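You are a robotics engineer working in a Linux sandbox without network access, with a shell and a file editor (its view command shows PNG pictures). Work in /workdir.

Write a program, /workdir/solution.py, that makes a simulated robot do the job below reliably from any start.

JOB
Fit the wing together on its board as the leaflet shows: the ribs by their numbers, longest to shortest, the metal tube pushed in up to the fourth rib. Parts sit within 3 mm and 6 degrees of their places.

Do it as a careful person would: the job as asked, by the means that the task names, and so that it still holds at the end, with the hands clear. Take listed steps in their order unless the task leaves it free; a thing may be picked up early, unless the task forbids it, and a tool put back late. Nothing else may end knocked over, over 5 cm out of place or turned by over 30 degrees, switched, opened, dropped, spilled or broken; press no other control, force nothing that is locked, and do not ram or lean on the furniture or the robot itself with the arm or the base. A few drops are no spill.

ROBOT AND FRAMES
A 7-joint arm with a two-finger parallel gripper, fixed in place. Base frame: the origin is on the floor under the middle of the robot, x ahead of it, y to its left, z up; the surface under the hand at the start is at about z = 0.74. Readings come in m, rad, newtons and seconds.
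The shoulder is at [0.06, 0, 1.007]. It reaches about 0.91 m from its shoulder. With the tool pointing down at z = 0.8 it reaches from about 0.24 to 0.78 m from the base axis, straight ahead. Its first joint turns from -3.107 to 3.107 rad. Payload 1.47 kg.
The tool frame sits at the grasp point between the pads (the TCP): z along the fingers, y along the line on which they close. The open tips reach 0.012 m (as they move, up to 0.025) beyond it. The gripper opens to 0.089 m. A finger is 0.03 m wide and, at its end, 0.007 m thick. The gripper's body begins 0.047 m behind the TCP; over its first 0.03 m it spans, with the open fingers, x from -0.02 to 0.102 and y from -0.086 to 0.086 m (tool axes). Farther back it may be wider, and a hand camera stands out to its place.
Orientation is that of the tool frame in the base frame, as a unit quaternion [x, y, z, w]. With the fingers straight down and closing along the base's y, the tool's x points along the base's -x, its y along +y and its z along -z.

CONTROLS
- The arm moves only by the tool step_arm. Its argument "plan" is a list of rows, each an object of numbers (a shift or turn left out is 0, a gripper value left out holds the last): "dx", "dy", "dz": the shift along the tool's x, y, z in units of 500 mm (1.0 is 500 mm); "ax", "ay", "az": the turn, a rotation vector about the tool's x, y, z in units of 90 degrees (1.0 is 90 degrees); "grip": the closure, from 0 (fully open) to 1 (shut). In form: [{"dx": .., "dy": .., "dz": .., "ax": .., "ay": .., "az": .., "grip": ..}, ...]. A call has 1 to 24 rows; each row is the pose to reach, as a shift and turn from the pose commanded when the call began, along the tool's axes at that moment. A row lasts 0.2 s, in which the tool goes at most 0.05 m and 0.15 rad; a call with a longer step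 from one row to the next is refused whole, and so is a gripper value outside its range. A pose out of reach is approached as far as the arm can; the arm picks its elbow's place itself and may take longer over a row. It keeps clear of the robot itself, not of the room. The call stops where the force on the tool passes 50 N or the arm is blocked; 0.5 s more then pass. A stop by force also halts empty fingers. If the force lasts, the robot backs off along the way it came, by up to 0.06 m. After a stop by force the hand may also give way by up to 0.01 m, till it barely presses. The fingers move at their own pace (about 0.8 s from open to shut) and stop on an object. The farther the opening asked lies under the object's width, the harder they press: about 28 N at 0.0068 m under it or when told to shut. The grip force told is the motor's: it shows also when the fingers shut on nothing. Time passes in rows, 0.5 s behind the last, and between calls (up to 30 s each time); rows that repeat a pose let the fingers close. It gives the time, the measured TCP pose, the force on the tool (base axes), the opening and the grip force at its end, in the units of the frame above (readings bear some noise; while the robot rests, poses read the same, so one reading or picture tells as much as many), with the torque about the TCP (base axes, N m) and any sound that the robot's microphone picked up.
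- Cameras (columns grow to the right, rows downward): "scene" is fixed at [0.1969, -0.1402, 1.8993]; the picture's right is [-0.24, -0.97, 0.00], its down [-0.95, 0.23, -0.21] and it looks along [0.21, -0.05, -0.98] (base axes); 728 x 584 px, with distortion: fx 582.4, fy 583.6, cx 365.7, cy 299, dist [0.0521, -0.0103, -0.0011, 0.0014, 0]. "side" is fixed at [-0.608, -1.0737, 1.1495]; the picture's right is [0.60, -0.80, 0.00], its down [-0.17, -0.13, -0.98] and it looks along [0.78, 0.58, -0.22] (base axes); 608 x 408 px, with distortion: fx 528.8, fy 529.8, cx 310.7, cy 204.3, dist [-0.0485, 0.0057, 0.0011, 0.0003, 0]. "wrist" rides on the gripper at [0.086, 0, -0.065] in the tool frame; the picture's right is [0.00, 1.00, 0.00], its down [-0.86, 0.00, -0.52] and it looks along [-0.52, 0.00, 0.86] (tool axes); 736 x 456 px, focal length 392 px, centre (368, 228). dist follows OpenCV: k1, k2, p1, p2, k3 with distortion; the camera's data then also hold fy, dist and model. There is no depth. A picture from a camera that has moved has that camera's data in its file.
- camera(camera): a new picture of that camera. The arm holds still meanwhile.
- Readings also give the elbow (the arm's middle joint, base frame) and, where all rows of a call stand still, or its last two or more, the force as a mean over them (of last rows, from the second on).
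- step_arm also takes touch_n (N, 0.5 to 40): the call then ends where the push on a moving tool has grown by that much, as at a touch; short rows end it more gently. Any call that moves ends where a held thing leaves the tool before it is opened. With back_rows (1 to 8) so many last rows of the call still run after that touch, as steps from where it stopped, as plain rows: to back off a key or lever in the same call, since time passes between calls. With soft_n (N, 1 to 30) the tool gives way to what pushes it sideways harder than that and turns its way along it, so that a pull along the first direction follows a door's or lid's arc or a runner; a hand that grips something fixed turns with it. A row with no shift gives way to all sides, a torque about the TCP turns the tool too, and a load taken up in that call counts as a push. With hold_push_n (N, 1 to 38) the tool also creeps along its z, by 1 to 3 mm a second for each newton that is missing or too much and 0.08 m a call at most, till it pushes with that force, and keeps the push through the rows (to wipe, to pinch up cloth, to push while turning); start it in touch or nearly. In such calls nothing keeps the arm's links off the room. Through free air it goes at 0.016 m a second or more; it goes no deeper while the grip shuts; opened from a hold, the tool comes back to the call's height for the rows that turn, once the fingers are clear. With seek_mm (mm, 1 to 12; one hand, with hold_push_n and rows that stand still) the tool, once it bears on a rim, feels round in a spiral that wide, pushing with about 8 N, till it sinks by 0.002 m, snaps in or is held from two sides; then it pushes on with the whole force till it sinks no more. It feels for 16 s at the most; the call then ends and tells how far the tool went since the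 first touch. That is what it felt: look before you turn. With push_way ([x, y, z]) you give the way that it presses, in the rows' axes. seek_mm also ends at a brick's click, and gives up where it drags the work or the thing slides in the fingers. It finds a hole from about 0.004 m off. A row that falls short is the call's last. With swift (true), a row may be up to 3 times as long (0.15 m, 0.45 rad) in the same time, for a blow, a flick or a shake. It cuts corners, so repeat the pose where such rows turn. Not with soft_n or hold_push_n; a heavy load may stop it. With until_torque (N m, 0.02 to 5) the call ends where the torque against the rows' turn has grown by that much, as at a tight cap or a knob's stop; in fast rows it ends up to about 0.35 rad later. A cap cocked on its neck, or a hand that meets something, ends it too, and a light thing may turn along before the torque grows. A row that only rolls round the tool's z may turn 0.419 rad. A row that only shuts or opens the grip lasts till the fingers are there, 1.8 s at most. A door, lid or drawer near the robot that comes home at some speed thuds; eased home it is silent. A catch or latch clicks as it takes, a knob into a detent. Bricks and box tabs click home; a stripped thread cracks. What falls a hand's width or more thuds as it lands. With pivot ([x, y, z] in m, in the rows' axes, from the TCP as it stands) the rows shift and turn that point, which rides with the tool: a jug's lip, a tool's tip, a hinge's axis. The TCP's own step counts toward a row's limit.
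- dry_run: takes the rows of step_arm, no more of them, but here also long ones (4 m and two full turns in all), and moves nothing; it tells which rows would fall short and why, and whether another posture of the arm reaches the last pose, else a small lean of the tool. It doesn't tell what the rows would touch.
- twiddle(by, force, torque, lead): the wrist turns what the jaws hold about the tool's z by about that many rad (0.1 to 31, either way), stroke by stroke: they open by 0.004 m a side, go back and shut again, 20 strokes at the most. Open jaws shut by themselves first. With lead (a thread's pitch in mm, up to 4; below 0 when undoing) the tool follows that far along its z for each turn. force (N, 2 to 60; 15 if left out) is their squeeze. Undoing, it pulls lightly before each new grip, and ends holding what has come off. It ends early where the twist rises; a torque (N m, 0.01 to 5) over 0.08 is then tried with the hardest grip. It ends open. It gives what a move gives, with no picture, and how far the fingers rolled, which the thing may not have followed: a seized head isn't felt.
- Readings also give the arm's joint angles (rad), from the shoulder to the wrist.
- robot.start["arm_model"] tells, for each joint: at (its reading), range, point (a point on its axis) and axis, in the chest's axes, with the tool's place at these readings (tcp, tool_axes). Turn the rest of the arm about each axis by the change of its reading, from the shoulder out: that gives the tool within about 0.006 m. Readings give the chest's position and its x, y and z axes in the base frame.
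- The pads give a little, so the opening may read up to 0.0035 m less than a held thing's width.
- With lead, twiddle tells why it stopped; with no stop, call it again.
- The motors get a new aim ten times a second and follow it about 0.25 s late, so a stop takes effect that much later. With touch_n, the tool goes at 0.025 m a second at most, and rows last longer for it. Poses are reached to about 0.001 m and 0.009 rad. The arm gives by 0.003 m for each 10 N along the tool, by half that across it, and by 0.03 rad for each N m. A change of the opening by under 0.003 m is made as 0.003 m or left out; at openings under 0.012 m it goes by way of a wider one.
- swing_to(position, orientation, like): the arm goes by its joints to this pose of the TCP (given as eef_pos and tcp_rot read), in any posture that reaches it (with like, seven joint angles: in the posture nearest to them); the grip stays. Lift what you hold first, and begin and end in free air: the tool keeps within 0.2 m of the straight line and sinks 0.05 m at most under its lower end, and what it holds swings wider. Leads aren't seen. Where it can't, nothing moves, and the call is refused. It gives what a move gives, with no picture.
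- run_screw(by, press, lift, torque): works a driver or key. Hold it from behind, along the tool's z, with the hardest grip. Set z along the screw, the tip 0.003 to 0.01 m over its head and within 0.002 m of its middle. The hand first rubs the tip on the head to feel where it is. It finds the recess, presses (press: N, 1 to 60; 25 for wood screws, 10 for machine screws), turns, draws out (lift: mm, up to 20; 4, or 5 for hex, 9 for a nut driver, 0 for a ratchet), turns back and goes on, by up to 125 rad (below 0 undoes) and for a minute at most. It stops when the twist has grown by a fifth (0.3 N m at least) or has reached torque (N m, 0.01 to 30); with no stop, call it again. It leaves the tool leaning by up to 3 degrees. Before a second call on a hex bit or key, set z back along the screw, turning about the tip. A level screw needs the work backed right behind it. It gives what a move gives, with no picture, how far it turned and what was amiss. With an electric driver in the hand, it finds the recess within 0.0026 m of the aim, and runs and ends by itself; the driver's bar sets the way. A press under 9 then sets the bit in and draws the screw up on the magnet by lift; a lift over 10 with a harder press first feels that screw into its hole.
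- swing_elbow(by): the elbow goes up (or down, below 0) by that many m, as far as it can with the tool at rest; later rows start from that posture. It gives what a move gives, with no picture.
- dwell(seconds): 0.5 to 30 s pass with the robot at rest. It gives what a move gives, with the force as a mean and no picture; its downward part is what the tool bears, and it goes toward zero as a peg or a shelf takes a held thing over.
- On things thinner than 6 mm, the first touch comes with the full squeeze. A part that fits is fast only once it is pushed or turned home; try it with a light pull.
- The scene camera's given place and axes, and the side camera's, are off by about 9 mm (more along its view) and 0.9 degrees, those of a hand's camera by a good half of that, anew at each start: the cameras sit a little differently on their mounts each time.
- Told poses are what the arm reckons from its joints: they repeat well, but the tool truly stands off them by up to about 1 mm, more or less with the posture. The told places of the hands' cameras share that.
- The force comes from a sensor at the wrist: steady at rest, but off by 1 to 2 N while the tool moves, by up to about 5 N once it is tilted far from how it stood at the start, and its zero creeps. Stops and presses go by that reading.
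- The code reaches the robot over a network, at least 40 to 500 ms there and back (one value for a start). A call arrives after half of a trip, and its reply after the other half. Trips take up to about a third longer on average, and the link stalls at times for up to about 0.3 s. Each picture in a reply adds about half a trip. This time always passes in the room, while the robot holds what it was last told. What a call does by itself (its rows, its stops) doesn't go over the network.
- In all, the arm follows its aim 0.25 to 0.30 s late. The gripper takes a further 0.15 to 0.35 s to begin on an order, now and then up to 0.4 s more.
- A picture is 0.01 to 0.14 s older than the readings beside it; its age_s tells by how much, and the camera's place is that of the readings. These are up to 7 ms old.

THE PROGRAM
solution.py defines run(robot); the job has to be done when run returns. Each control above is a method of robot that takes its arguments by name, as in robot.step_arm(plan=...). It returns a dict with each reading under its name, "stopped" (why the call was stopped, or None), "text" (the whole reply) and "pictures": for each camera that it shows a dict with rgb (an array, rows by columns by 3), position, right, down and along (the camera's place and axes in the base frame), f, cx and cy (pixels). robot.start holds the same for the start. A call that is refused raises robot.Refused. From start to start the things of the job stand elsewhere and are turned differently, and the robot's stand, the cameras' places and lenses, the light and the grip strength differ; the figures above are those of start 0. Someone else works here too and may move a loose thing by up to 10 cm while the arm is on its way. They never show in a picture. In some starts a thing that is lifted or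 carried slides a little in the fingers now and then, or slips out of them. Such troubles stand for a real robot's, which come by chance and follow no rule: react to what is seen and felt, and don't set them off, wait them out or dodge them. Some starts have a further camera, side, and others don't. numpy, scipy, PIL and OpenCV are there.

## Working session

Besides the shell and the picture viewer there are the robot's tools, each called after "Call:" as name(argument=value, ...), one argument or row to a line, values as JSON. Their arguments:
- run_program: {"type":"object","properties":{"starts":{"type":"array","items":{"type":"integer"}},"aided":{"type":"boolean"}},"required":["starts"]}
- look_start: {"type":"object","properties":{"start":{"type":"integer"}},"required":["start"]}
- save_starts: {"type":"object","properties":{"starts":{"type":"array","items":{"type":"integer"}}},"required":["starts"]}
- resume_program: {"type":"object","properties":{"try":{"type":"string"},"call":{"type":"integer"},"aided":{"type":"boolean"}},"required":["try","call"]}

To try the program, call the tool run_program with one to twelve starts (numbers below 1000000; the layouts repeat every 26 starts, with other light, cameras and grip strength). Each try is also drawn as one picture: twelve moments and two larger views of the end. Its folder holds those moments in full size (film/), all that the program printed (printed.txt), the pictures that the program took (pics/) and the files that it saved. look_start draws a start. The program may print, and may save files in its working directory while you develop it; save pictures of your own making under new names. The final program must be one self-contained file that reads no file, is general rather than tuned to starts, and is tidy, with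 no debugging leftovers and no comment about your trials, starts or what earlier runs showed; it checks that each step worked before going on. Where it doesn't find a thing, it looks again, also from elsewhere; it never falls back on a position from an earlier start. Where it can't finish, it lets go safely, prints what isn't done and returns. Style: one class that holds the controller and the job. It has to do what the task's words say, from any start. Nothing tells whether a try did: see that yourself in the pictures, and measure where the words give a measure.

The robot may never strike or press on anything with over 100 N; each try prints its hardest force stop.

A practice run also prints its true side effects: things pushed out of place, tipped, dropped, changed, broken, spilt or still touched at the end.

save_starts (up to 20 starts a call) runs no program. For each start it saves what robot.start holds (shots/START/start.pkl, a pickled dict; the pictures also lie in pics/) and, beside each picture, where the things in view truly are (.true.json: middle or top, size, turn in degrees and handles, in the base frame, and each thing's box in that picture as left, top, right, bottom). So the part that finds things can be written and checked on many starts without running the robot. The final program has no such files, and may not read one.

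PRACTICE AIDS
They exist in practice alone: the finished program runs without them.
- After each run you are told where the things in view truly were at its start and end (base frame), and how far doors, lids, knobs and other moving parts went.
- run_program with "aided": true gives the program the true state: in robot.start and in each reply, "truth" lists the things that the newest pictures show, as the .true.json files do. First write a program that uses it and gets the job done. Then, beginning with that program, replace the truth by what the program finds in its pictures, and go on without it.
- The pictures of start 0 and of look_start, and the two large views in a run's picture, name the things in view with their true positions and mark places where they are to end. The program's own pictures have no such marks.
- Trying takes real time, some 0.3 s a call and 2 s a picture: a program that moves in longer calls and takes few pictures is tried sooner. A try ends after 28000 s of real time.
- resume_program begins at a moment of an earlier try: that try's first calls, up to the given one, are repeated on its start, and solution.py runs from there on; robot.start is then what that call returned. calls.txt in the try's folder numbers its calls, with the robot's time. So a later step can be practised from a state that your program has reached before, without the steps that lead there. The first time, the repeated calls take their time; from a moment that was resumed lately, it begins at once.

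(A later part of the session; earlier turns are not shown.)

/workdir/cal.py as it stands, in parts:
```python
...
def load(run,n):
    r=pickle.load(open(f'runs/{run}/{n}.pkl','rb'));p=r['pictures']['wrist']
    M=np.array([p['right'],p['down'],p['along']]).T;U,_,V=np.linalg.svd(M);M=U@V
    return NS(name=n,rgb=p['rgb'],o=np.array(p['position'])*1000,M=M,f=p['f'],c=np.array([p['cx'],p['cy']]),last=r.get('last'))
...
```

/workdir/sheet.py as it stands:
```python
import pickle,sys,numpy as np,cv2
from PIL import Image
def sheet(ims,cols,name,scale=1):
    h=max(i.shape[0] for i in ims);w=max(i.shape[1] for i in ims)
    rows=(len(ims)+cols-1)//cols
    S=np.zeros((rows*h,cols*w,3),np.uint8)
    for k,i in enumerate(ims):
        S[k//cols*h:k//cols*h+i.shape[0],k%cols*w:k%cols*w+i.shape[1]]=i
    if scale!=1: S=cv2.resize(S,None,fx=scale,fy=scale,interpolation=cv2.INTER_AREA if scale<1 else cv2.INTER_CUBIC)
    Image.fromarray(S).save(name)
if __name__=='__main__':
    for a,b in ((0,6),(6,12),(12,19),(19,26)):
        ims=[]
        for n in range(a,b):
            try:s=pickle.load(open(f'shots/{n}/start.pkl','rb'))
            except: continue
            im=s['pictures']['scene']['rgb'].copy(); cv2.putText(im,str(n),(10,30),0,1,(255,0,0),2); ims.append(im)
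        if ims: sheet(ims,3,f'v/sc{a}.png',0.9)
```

View /workdir/v/as.png

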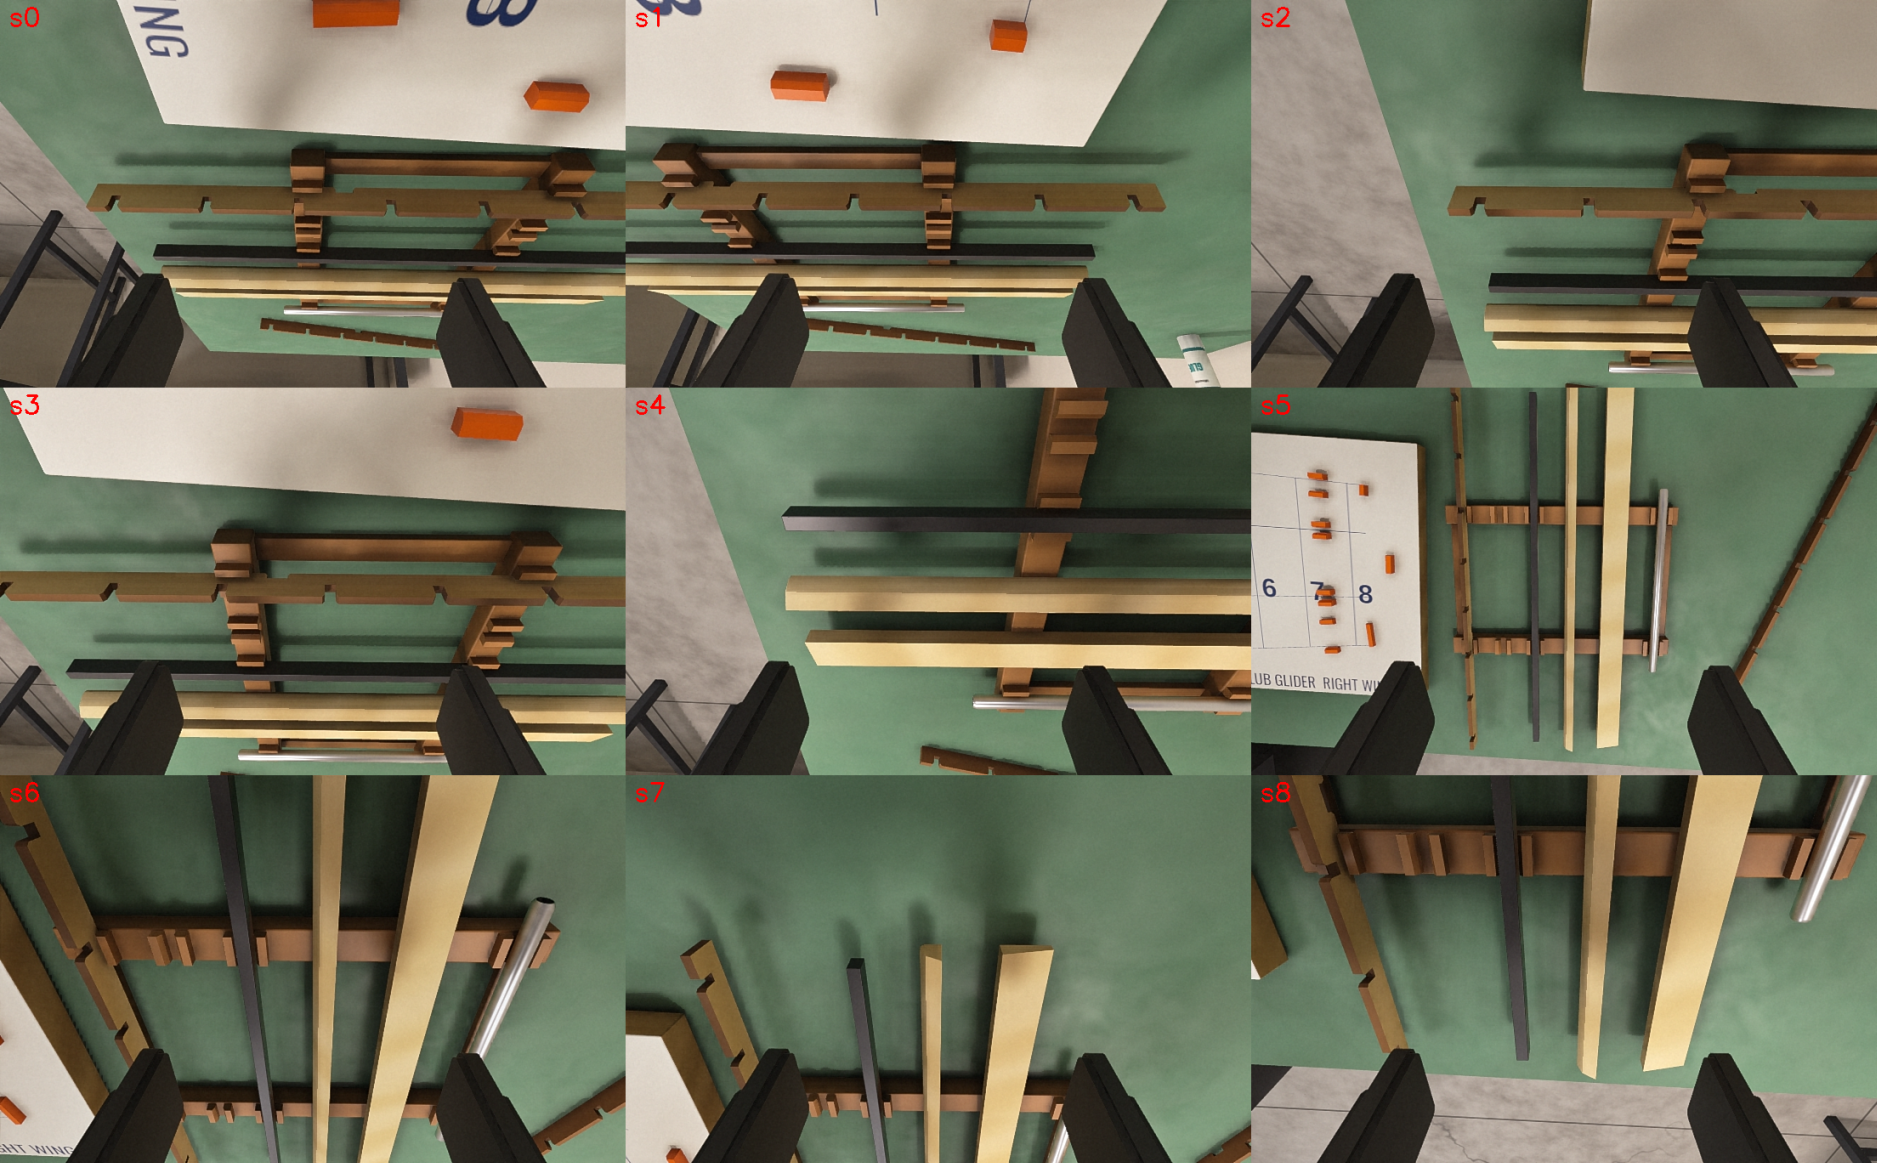

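View /workdir/v/ar.png

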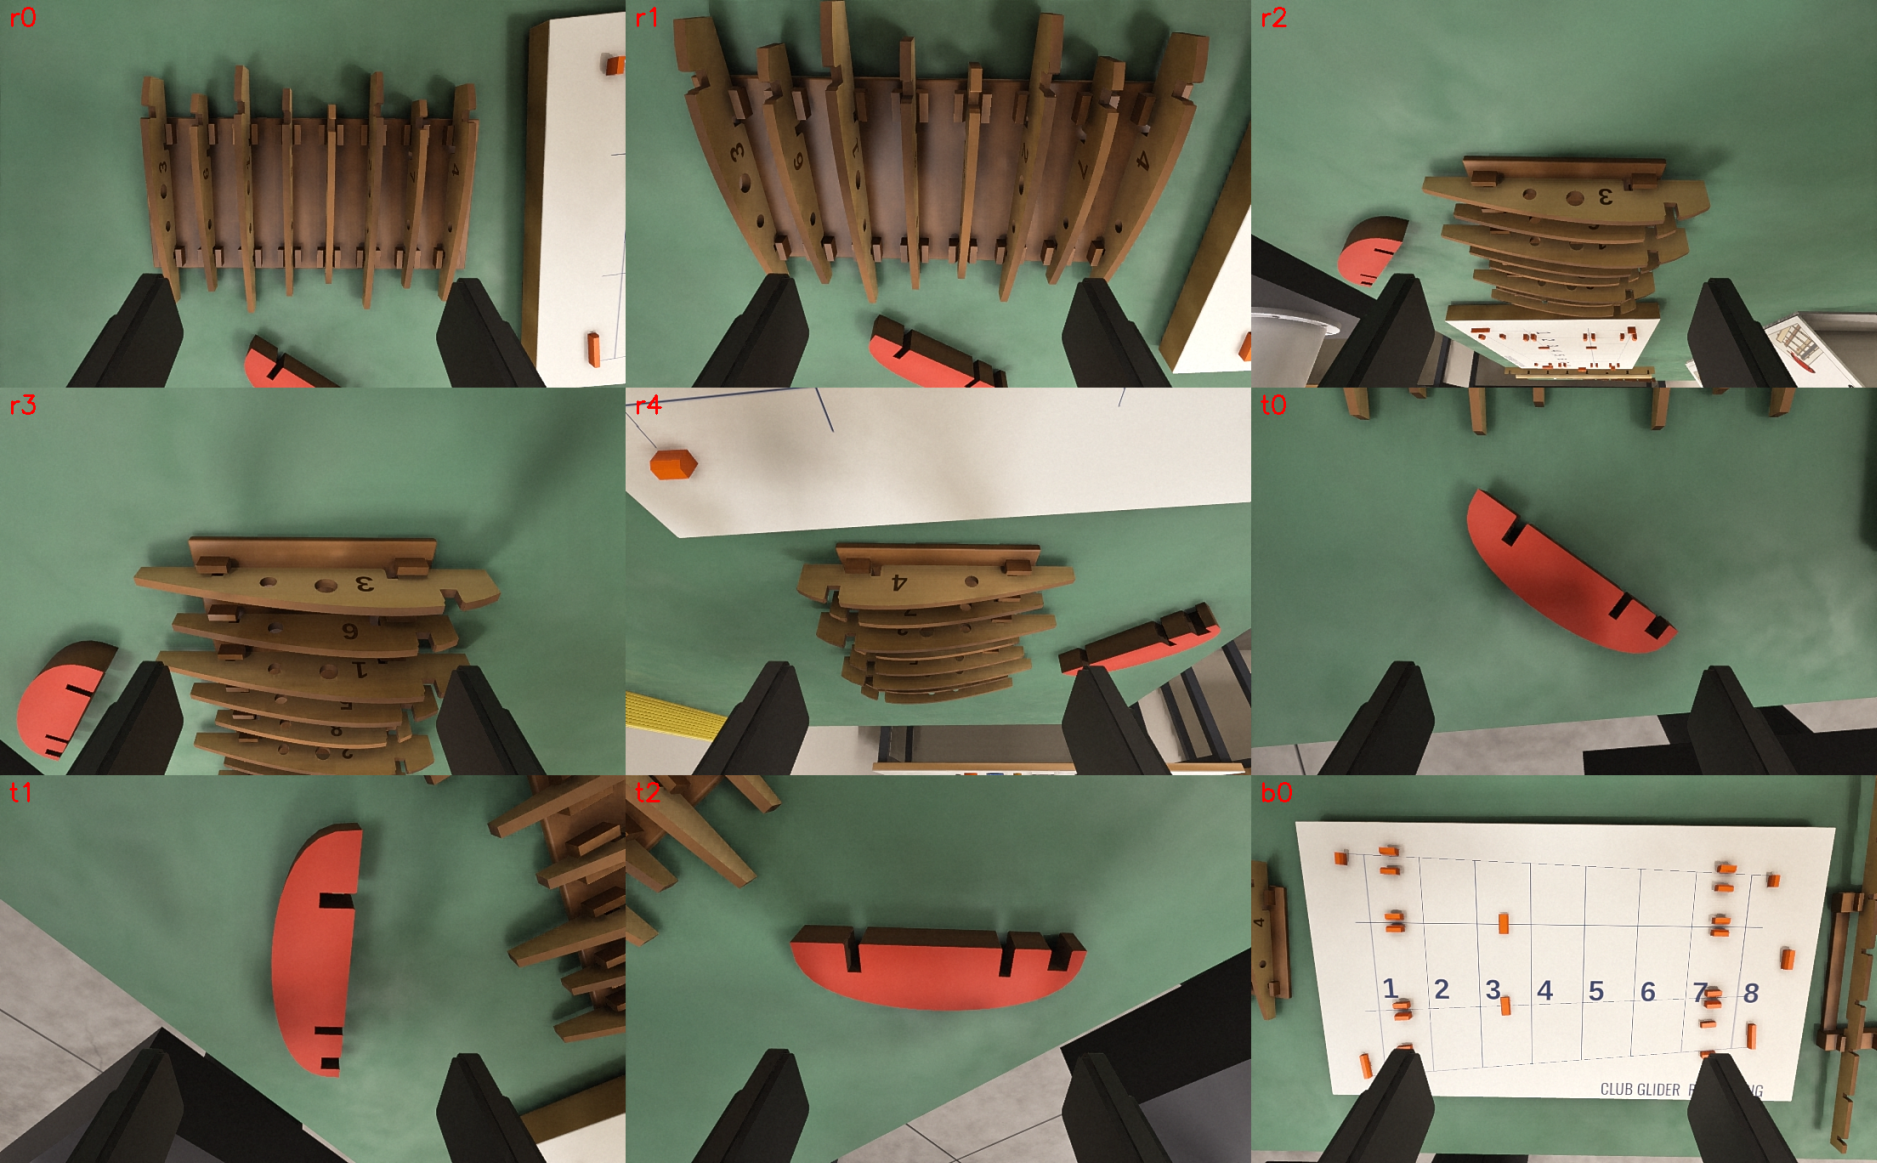

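View /workdir/v/bs.png

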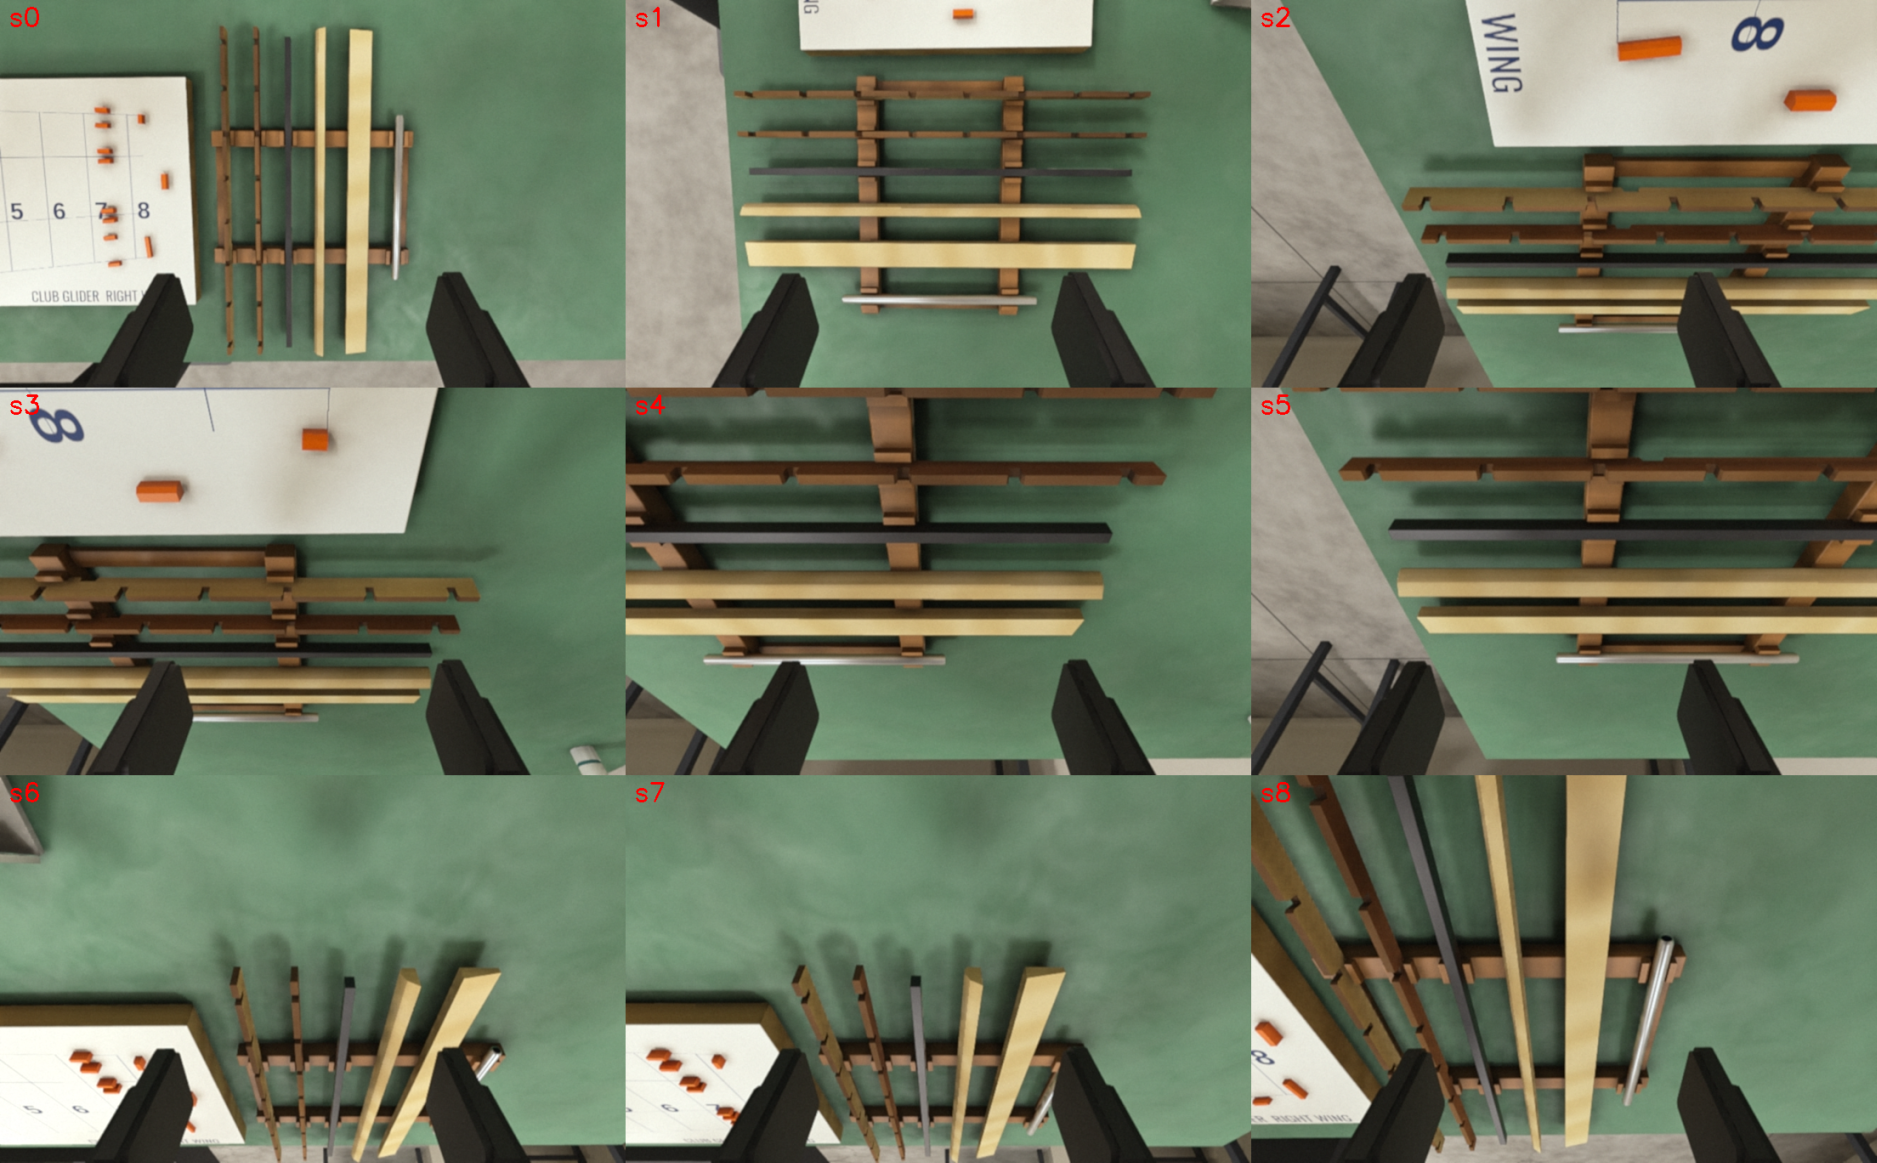

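View /workdir/v/br.png

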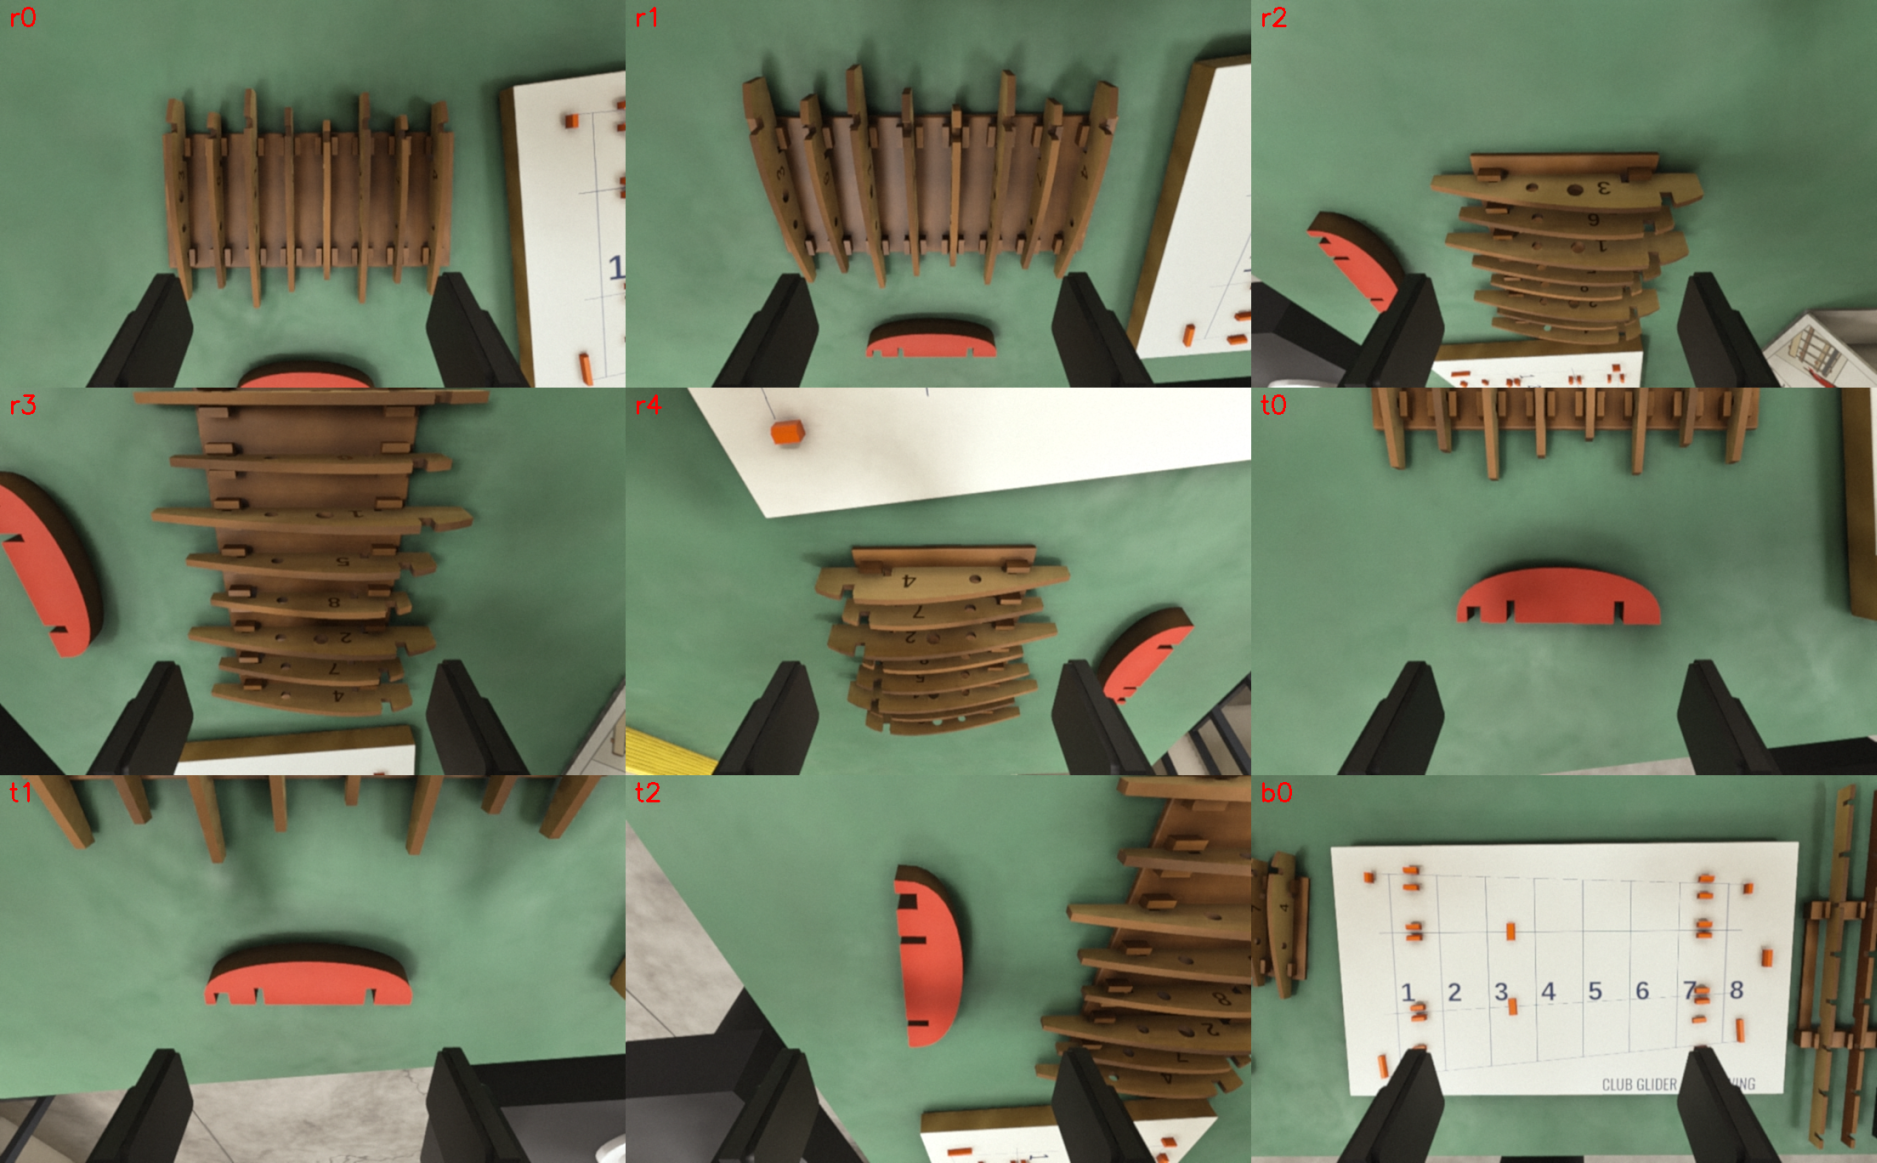

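```bash
cd /workdir && tail -32 solution.py; cut -c1-170 runs/008_start0/printed.txt | head -90; python - <<'E'
import pickle
s=pickle.load(open('/workdir/shots/0/start.pkl','rb'))
print(s.keys()); print(s['arm_model'])
E
```

```text
        low=(p+R@np.array([0,0,0.013]))[2]
        if low<0.776: print('too low',name,low); return
        s.go(p,R); return s.snap(name)
def run(robot):
    b=B(robot)
    b.home([0.425,-0.15,0.85],np.pi)
    def show(tag,r):
        q=Rot.from_quat(r['tcp_rot']).as_matrix()
        e=Rot.from_matrix(q@down(np.pi).T).as_rotvec()*1000
        print(tag,((np.array(r['eef_pos'])-[0.425,-0.15,0.85])*1000).round(1),e.round(0),r['ft_force'],r['joint angles'],r['time_s'])
    def step(tag,n=1,**k):
        row={a:(v/500 if a[0]=='d' else v/1570.8) for a,v in k.items()}
        show(f'{tag} {k}',robot.step_arm(plan=[row or {'dx':0.0}]*n))
    show('0',b.last)
    for i in range(3): show('dwell',robot.dwell(seconds=0.5))
    step('still');step('still')
    for i in range(5): step('s',dx=0.2)
    for i in range(5): step('s',dy=0.2)
    for i in range(4): step('s',dy=-0.5)
    for i in range(4): step('s',dz=0.3)
    for i in range(5): step('s',az=2)
    for i in range(5): step('s',az=-2)
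    for i in range(4): step('s',ay=2)
    for i in range(4): step('s',ax=2)
    step('big',dx=40);show('dwell',robot.dwell(seconds=0.5));show('dwell',robot.dwell(seconds=1.5))
    step('big',dx=-40,n=4);show('dwell',robot.dwell(seconds=0.5))
    step('big',dz=20,n=4);show('dwell',robot.dwell(seconds=0.5))
    step('big',dz=-20,n=4);show('dwell',robot.dwell(seconds=0.5))
    for i in range(2):
        r=robot.step_arm(plan=[{'dz':k/500} for k in range(1,11)],touch_n=4.0);show('slow',r)
    show('dwell',robot.dwell(seconds=0.5))
    print(robot.dry_run(plan=[{'dx':0.8}]))
time_s: 3.9
eef_pos: [0.4253, -0.1504, 0.8496]
tcp_rot: [1.0, -0.001, -0.002, 0.002]
ft_force: [-0.1, 0.1, 0.2]
moment: [-0.02, -0.02, 0.01]
opening: 0.0888
grasp_force: 0.0
joint angles: [-0.468, -0.059, 0.079, 2.478, 0.0, 0.724, -0.387]
elbow: [0.0931, -0.0119, 1.303]
chest position: [0.0002, 0.0001, 1.007]
chest axes: [[1.0, 0.0, 0.0], [0.0, 1.0, 0.0], [0.0, 0.0, 1.0]]
0 [ 0.3 -0.4 -0.4] [-4.  4. -2.] [-0.1, 0.1, 0.2] [-0.468, -0.059, 0.079, 2.478, 0.0, 0.724, -0.387] 3.9
dwell [ 0.3 -0.5 -0.1] [-4.  4. -4.] [-0.2, 0.0, 0.0] [-0.468, -0.059, 0.079, 2.478, 0.002, 0.724, -0.386] 5.0
dwell [ 0.3 -0.5 -0.1] [-4.  4. -4.] [0.0, 0.0, 0.0] [-0.468, -0.059, 0.079, 2.478, 0.002, 0.724, -0.386] 6.0
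dwell [ 0.3 -0.5 -0.1] [-4.  4. -4.] [-0.1, 0.0, 0.1] [-0.468, -0.059, 0.079, 2.478, 0.002, 0.724, -0.386] 7.2
still {} [ 0.3 -0.5 -0.1] [-4.  4. -4.] [0.0, 0.0, 0.0] [-0.468, -0.059, 0.079, 2.478, 0.002, 0.724, -0.386] 8.0
still {} [ 0.2 -0.5 -0.1] [-4.  4. -4.] [0.1, 0.0, 0.0] [-0.468, -0.059, 0.079, 2.478, 0.002, 0.726, -0.386] 8.8
s {'dx': 0.2} [ 0.3 -0.5 -0.1] [-4.  4. -4.] [0.1, -0.1, 0.1] [-0.468, -0.059, 0.079, 2.478, 0.002, 0.724, -0.386] 9.6
s {'dx': 0.2} [ 0.2 -0.5 -0.1] [-4.  4. -4.] [-0.1, 0.0, 0.2] [-0.468, -0.059, 0.079, 2.478, 0.002, 0.726, -0.386] 10.4
s {'dx': 0.2} [ 0.3 -0.5 -0.1] [-4.  4. -4.] [-0.1, -0.1, 0.0] [-0.468, -0.059, 0.079, 2.478, 0.002, 0.724, -0.386] 11.2
s {'dx': 0.2} [ 0.2 -0.5 -0.1] [-4.  4. -4.] [0.0, 0.1, -0.1] [-0.468, -0.059, 0.079, 2.478, 0.002, 0.726, -0.386] 12.1
s {'dx': 0.2} [ 0.3 -0.5 -0.1] [-4.  4. -4.] [0.0, 0.0, 0.0] [-0.468, -0.059, 0.079, 2.478, 0.002, 0.724, -0.386] 12.9
s {'dy': 0.2} [ 0.3 -0.5 -0.1] [-4.  4. -4.] [0.0, -0.1, 0.0] [-0.468, -0.059, 0.079, 2.478, 0.002, 0.724, -0.386] 13.7
s {'dy': 0.2} [ 1.3 -0.6  0.3] [-4.  4. -4.] [-0.3, 0.0, -0.1] [-0.468, -0.056, 0.079, 2.475, 0.0, 0.726, -0.386] 14.5
s {'dy': 0.2} [ 1.2 -0.6  0.3] [-4.  4. -4.] [-0.3, -0.1, 0.0] [-0.468, -0.058, 0.079, 2.475, 0.0, 0.726, -0.386] 15.3
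s {'dy': 0.2} [ 1.2 -0.6  0.3] [-4.  4. -4.] [-0.3, 0.1, 0.0] [-0.468, -0.058, 0.079, 2.475, 0.0, 0.726, -0.386] 16.1
s {'dy': 0.2} [ 1.2 -0.6  0.3] [-4.  4. -4.] [-0.3, -0.1, 0.1] [-0.468, -0.058, 0.079, 2.475, 0.0, 0.726, -0.386] 17.0
s {'dy': -0.5} [ 1.2 -0.6  0.3] [-4.  4. -4.] [-0.2, -0.1, -0.2] [-0.468, -0.058, 0.079, 2.475, 0.0, 0.726, -0.386] 17.8
s {'dy': -0.5} [ 1.2 -0.6  0.3] [-4.  4. -4.] [-0.2, 0.0, -0.1] [-0.468, -0.058, 0.079, 2.475, 0.0, 0.726, -0.386] 18.6
s {'dy': -0.5} [1.5 0.6 0.1] [-4.  4. -4.] [-0.2, -0.1, 0.1] [-0.466, -0.058, 0.08, 2.475, 0.0, 0.726, -0.384] 19.4
s {'dy': -0.5} [0.4 0.7 0.1] [-4.  4. -4.] [0.0, -0.1, -0.1] [-0.466, -0.061, 0.08, 2.478, 0.002, 0.724, -0.384] 20.2
s {'dz': 0.3} [0.4 0.7 0.1] [-4.  4. -4.] [0.1, 0.0, -0.1] [-0.466, -0.061, 0.08, 2.478, 0.002, 0.724, -0.384] 21.0
s {'dz': 0.3} [ 0.6  0.7 -1. ] [-4.  4. -4.] [-0.1, 0.0, 0.4] [-0.466, -0.058, 0.08, 2.48, 0.002, 0.723, -0.384] 21.9
s {'dz': 0.3} [ 0.6  0.8 -1. ] [-4.  4. -4.] [-0.1, 0.1, 0.3] [-0.466, -0.058, 0.08, 2.48, 0.002, 0.723, -0.384] 22.7
s {'dz': 0.3} [ 0.6  0.8 -1. ] [-4.  4. -4.] [-0.1, 0.1, 0.4] [-0.466, -0.058, 0.08, 2.48, 0.002, 0.723, -0.384] 23.5
s {'az': 2} [ 0.6  0.8 -1. ] [-4.  4. -4.] [-0.1, 0.0, 0.4] [-0.466, -0.058, 0.08, 2.48, 0.002, 0.723, -0.384] 24.3
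s {'az': 2} [ 0.6  0.8 -1. ] [-4.  4. -4.] [-0.1, 0.0, 0.5] [-0.466, -0.058, 0.08, 2.48, 0.002, 0.723, -0.384] 25.1
s {'az': 2} [ 0.6  0.8 -1. ] [-4.  4. -4.] [-0.1, 0.1, 0.4] [-0.466, -0.058, 0.08, 2.48, 0.002, 0.723, -0.384] 25.9
s {'az': 2} [ 0.6  0.8 -1. ] [-4.  4. -4.] [-0.2, 0.2, 0.5] [-0.466, -0.058, 0.08, 2.48, 0.002, 0.723, -0.384] 26.7
s {'az': 2} [ 0.6  0.8 -1. ] [ -4.   4. -12.] [-0.1, 0.3, 0.1] [-0.466, -0.058, 0.08, 2.48, 0.002, 0.723, -0.375] 27.5
s {'az': -2} [ 0.6  0.8 -1. ] [ -4.   4. -12.] [-0.3, 0.3, 0.0] [-0.466, -0.058, 0.08, 2.48, 0.002, 0.723, -0.375] 28.3
s {'az': -2} [ 0.6  0.8 -1. ] [-4.  4. -2.] [-0.4, 0.1, 0.1] [-0.466, -0.058, 0.08, 2.48, 0.002, 0.723, -0.384] 29.1
s {'az': -2} [ 0.6  0.8 -1. ] [-4.  4. -4.] [-0.3, 0.2, 0.1] [-0.466, -0.058, 0.08, 2.48, 0.002, 0.723, -0.384] 29.9
s {'az': -2} [ 0.6  0.8 -1. ] [-4.  4. -4.] [-0.3, 0.1, 0.1] [-0.466, -0.058, 0.08, 2.48, 0.002, 0.723, -0.384] 30.7
s {'az': -2} [ 0.6  0.8 -1. ] [-4.  4. -4.] [-0.2, 0.2, 0.0] [-0.466, -0.058, 0.08, 2.48, 0.002, 0.723, -0.384] 31.5
s {'ay': 2} [ 0.6  0.8 -1. ] [-4.  4. -4.] [-0.3, 0.3, 0.0] [-0.466, -0.058, 0.08, 2.48, 0.002, 0.723, -0.384] 32.5
s {'ay': 2} [ 0.8  0.8 -1. ] [ 2. -4. -4.] [-0.1, 0.0, 0.4] [-0.466, -0.061, 0.077, 2.484, 0.01, 0.716, -0.394] 33.4
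s {'ay': 2} [ 1.   1.  -1.1] [ 2. -4. -2.] [-0.2, 0.3, 0.2] [-0.466, -0.059, 0.079, 2.484, 0.01, 0.716, -0.393] 34.1
s {'ay': 2} [ 1.  1. -1.] [ 2. -4. -2.] [-0.3, 0.4, 0.3] [-0.466, -0.059, 0.079, 2.484, 0.01, 0.716, -0.393] 35.0
s {'ax': 2} [ 1.   1.  -1.1] [ 2. -4. -2.] [-0.2, 0.4, 0.3] [-0.466, -0.059, 0.079, 2.484, 0.01, 0.716, -0.393] 35.8
s {'ax': 2} [ 1.   1.1 -1.1] [ 2. -4. -2.] [-0.3, 0.3, 0.2] [-0.466, -0.059, 0.079, 2.484, 0.01, 0.716, -0.393] 36.6
s {'ax': 2} [ 1.  1. -1.] [ 2. -4. -2.] [-0.1, 0.3, 0.1] [-0.466, -0.059, 0.079, 2.484, 0.01, 0.716, -0.393] 37.4
s {'ax': 2} [ 1.   0.9 -1. ] [10. -6. -4.] [-0.1, 0.3, 0.0] [-0.466, -0.059, 0.075, 2.482, 0.023, 0.717, -0.407] 38.2
big {'dx': 40} [40.9  1.4 -1.4] [10. -2. -2.] [0.2, 0.3, 0.1] [-0.445, 0.056, 0.091, 2.347, 0.007, 0.742, -0.358] 39.0
dwell [40.6  1.4 -1.2] [ 8. -6. -2.] [-0.2, 0.1, 0.1] [-0.445, 0.052, 0.091, 2.351, 0.009, 0.738, -0.36] 40.1
dwell [40.6  1.4 -1.2] [ 8. -6. -2.] [-0.1, 0.1, 0.0] [-0.445, 0.052, 0.091, 2.351, 0.009, 0.738, -0.36] 42.2
big {'dx': -40} [ 1.1  1.3 -0.9] [ 8. -6. -2.] [-0.2, 0.1, -0.3] [-0.461, -0.059, 0.07, 2.482, 0.023, 0.719, -0.405] 43.6
dwell [ 0.7  1.3 -0.8] [ 8. -6. -2.] [0.1, 0.0, -0.1] [-0.461, -0.061, 0.07, 2.484, 0.023, 0.717, -0.405] 44.7
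big {'dz': 20} [  1.    1.  -21.1] [ 8. -6. -2.] [0.0, 0.1, 0.2] [-0.459, -0.01, 0.07, 2.499, 0.019, 0.653, -0.403] 46.1
dwell [  1.1   0.9 -21.1] [ 8. -6. -2.] [-0.1, 0.2, 0.2] [-0.459, -0.01, 0.07, 2.499, 0.019, 0.653, -0.403] 47.2
big {'dz': -20} [ 1.3  0.9 -1. ] [ 8. -6. -2.] [-0.3, 0.1, -0.2] [-0.457, -0.058, 0.068, 2.48, 0.023, 0.717, -0.405] 48.7
dwell [ 1.2  0.9 -1.1] [ 8. -6. -2.] [-0.3, 0.0, -0.2] [-0.457, -0.058, 0.068, 2.482, 0.023, 0.717, -0.405] 49.8
slow [  1.    0.9 -10.7] [ 8. -6. -2.] [0.1, -0.2, 0.2] [-0.457, -0.037, 0.066, 2.491, 0.021, 0.686, -0.403] 52.4
slow [  1.3   0.7 -21. ] [ 8. -6. -2.] [-0.3, 0.0, 0.3] [-0.456, -0.01, 0.066, 2.498, 0.019, 0.653, -0.403] 55.0
dwell [  1.3   0.8 -21. ] [ 8. -6. -2.] [-0.3, 0.1, 0.3] [-0.456, -0.01, 0.066, 2.498, 0.019, 0.653, -0.403] 56.1
{'stopped': None, 'text': 'would fall short: row 1 (row 1: the arm is stretched; short by 0.059 m and 0.0 rad; no clear posture reaches the last pose from here; it does w
dict_keys(['stopped', 'text', 'time_s', 'eef_pos', 'tcp_rot', 'ft_force', 'moment', 'opening', 'grasp_force', 'joint angles', 'elbow', 'chest position', 'chest axes', 'pictures', 'arm_model'])
{'at': [-1.63625, -0.88017, 1.11125, 2.12302, 0.76341, 1.52786, 2.37347], 'range': [[-3.05433, 3.05433], [-2.02458, 2.05949], [-3.05433, 3.05433], [-0.05236, 3.15905], [-3.05433, 3.05433], [-1.65806, 3.10669], [-3.05433, 3.05433]], 'point': [[0.06, 0.0, 0.0], [0.06, 0.0, 0.0], [0.0748, 0.2254, 0.1867], [0.1208, 0.2075, 0.2046], [0.406, 0.0069, 0.2458], [0.406, 0.0069, 0.2458], [0.4607, -0.0459, 0.1488]], 'axis': [[0.0, 0.0, 1.0], [0.9979, -0.0654, 0.0], [0.0504, 0.7692, 0.6371], [0.48, 0.5407, -0.6908], [0.7192, -0.6935, -0.0431], [0.6941, 0.7199, -0.0002], [-0.0003, 0.0, -1.0]], 'slides': [False, False, False, False, False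, False, False], 'tcp': [0.4606, -0.0459, -0.001], 'tool_axes': [[-1.0, -0.0008, 0.0003], [-0.0008, 1.0, 0.0], [-0.0003, 0.0, -1.0]]}
```

```bash
cd /workdir && python -c "
from cal import *
from sheet import sheet
ims=[]
for n in 'b5 b5a b5b b7 b7a b7b b7c g0.5 g0.8 g0.955 g1.0 r5'.split():
    v=load('007_start0',n); im=v.rgb.copy(); cv2.putText(im,n,(10,30),0,1,(255,0,0),2); ims.append(im)
sheet(ims,3,'v/x.png',0.9)
"
```

```text
(no output)
```

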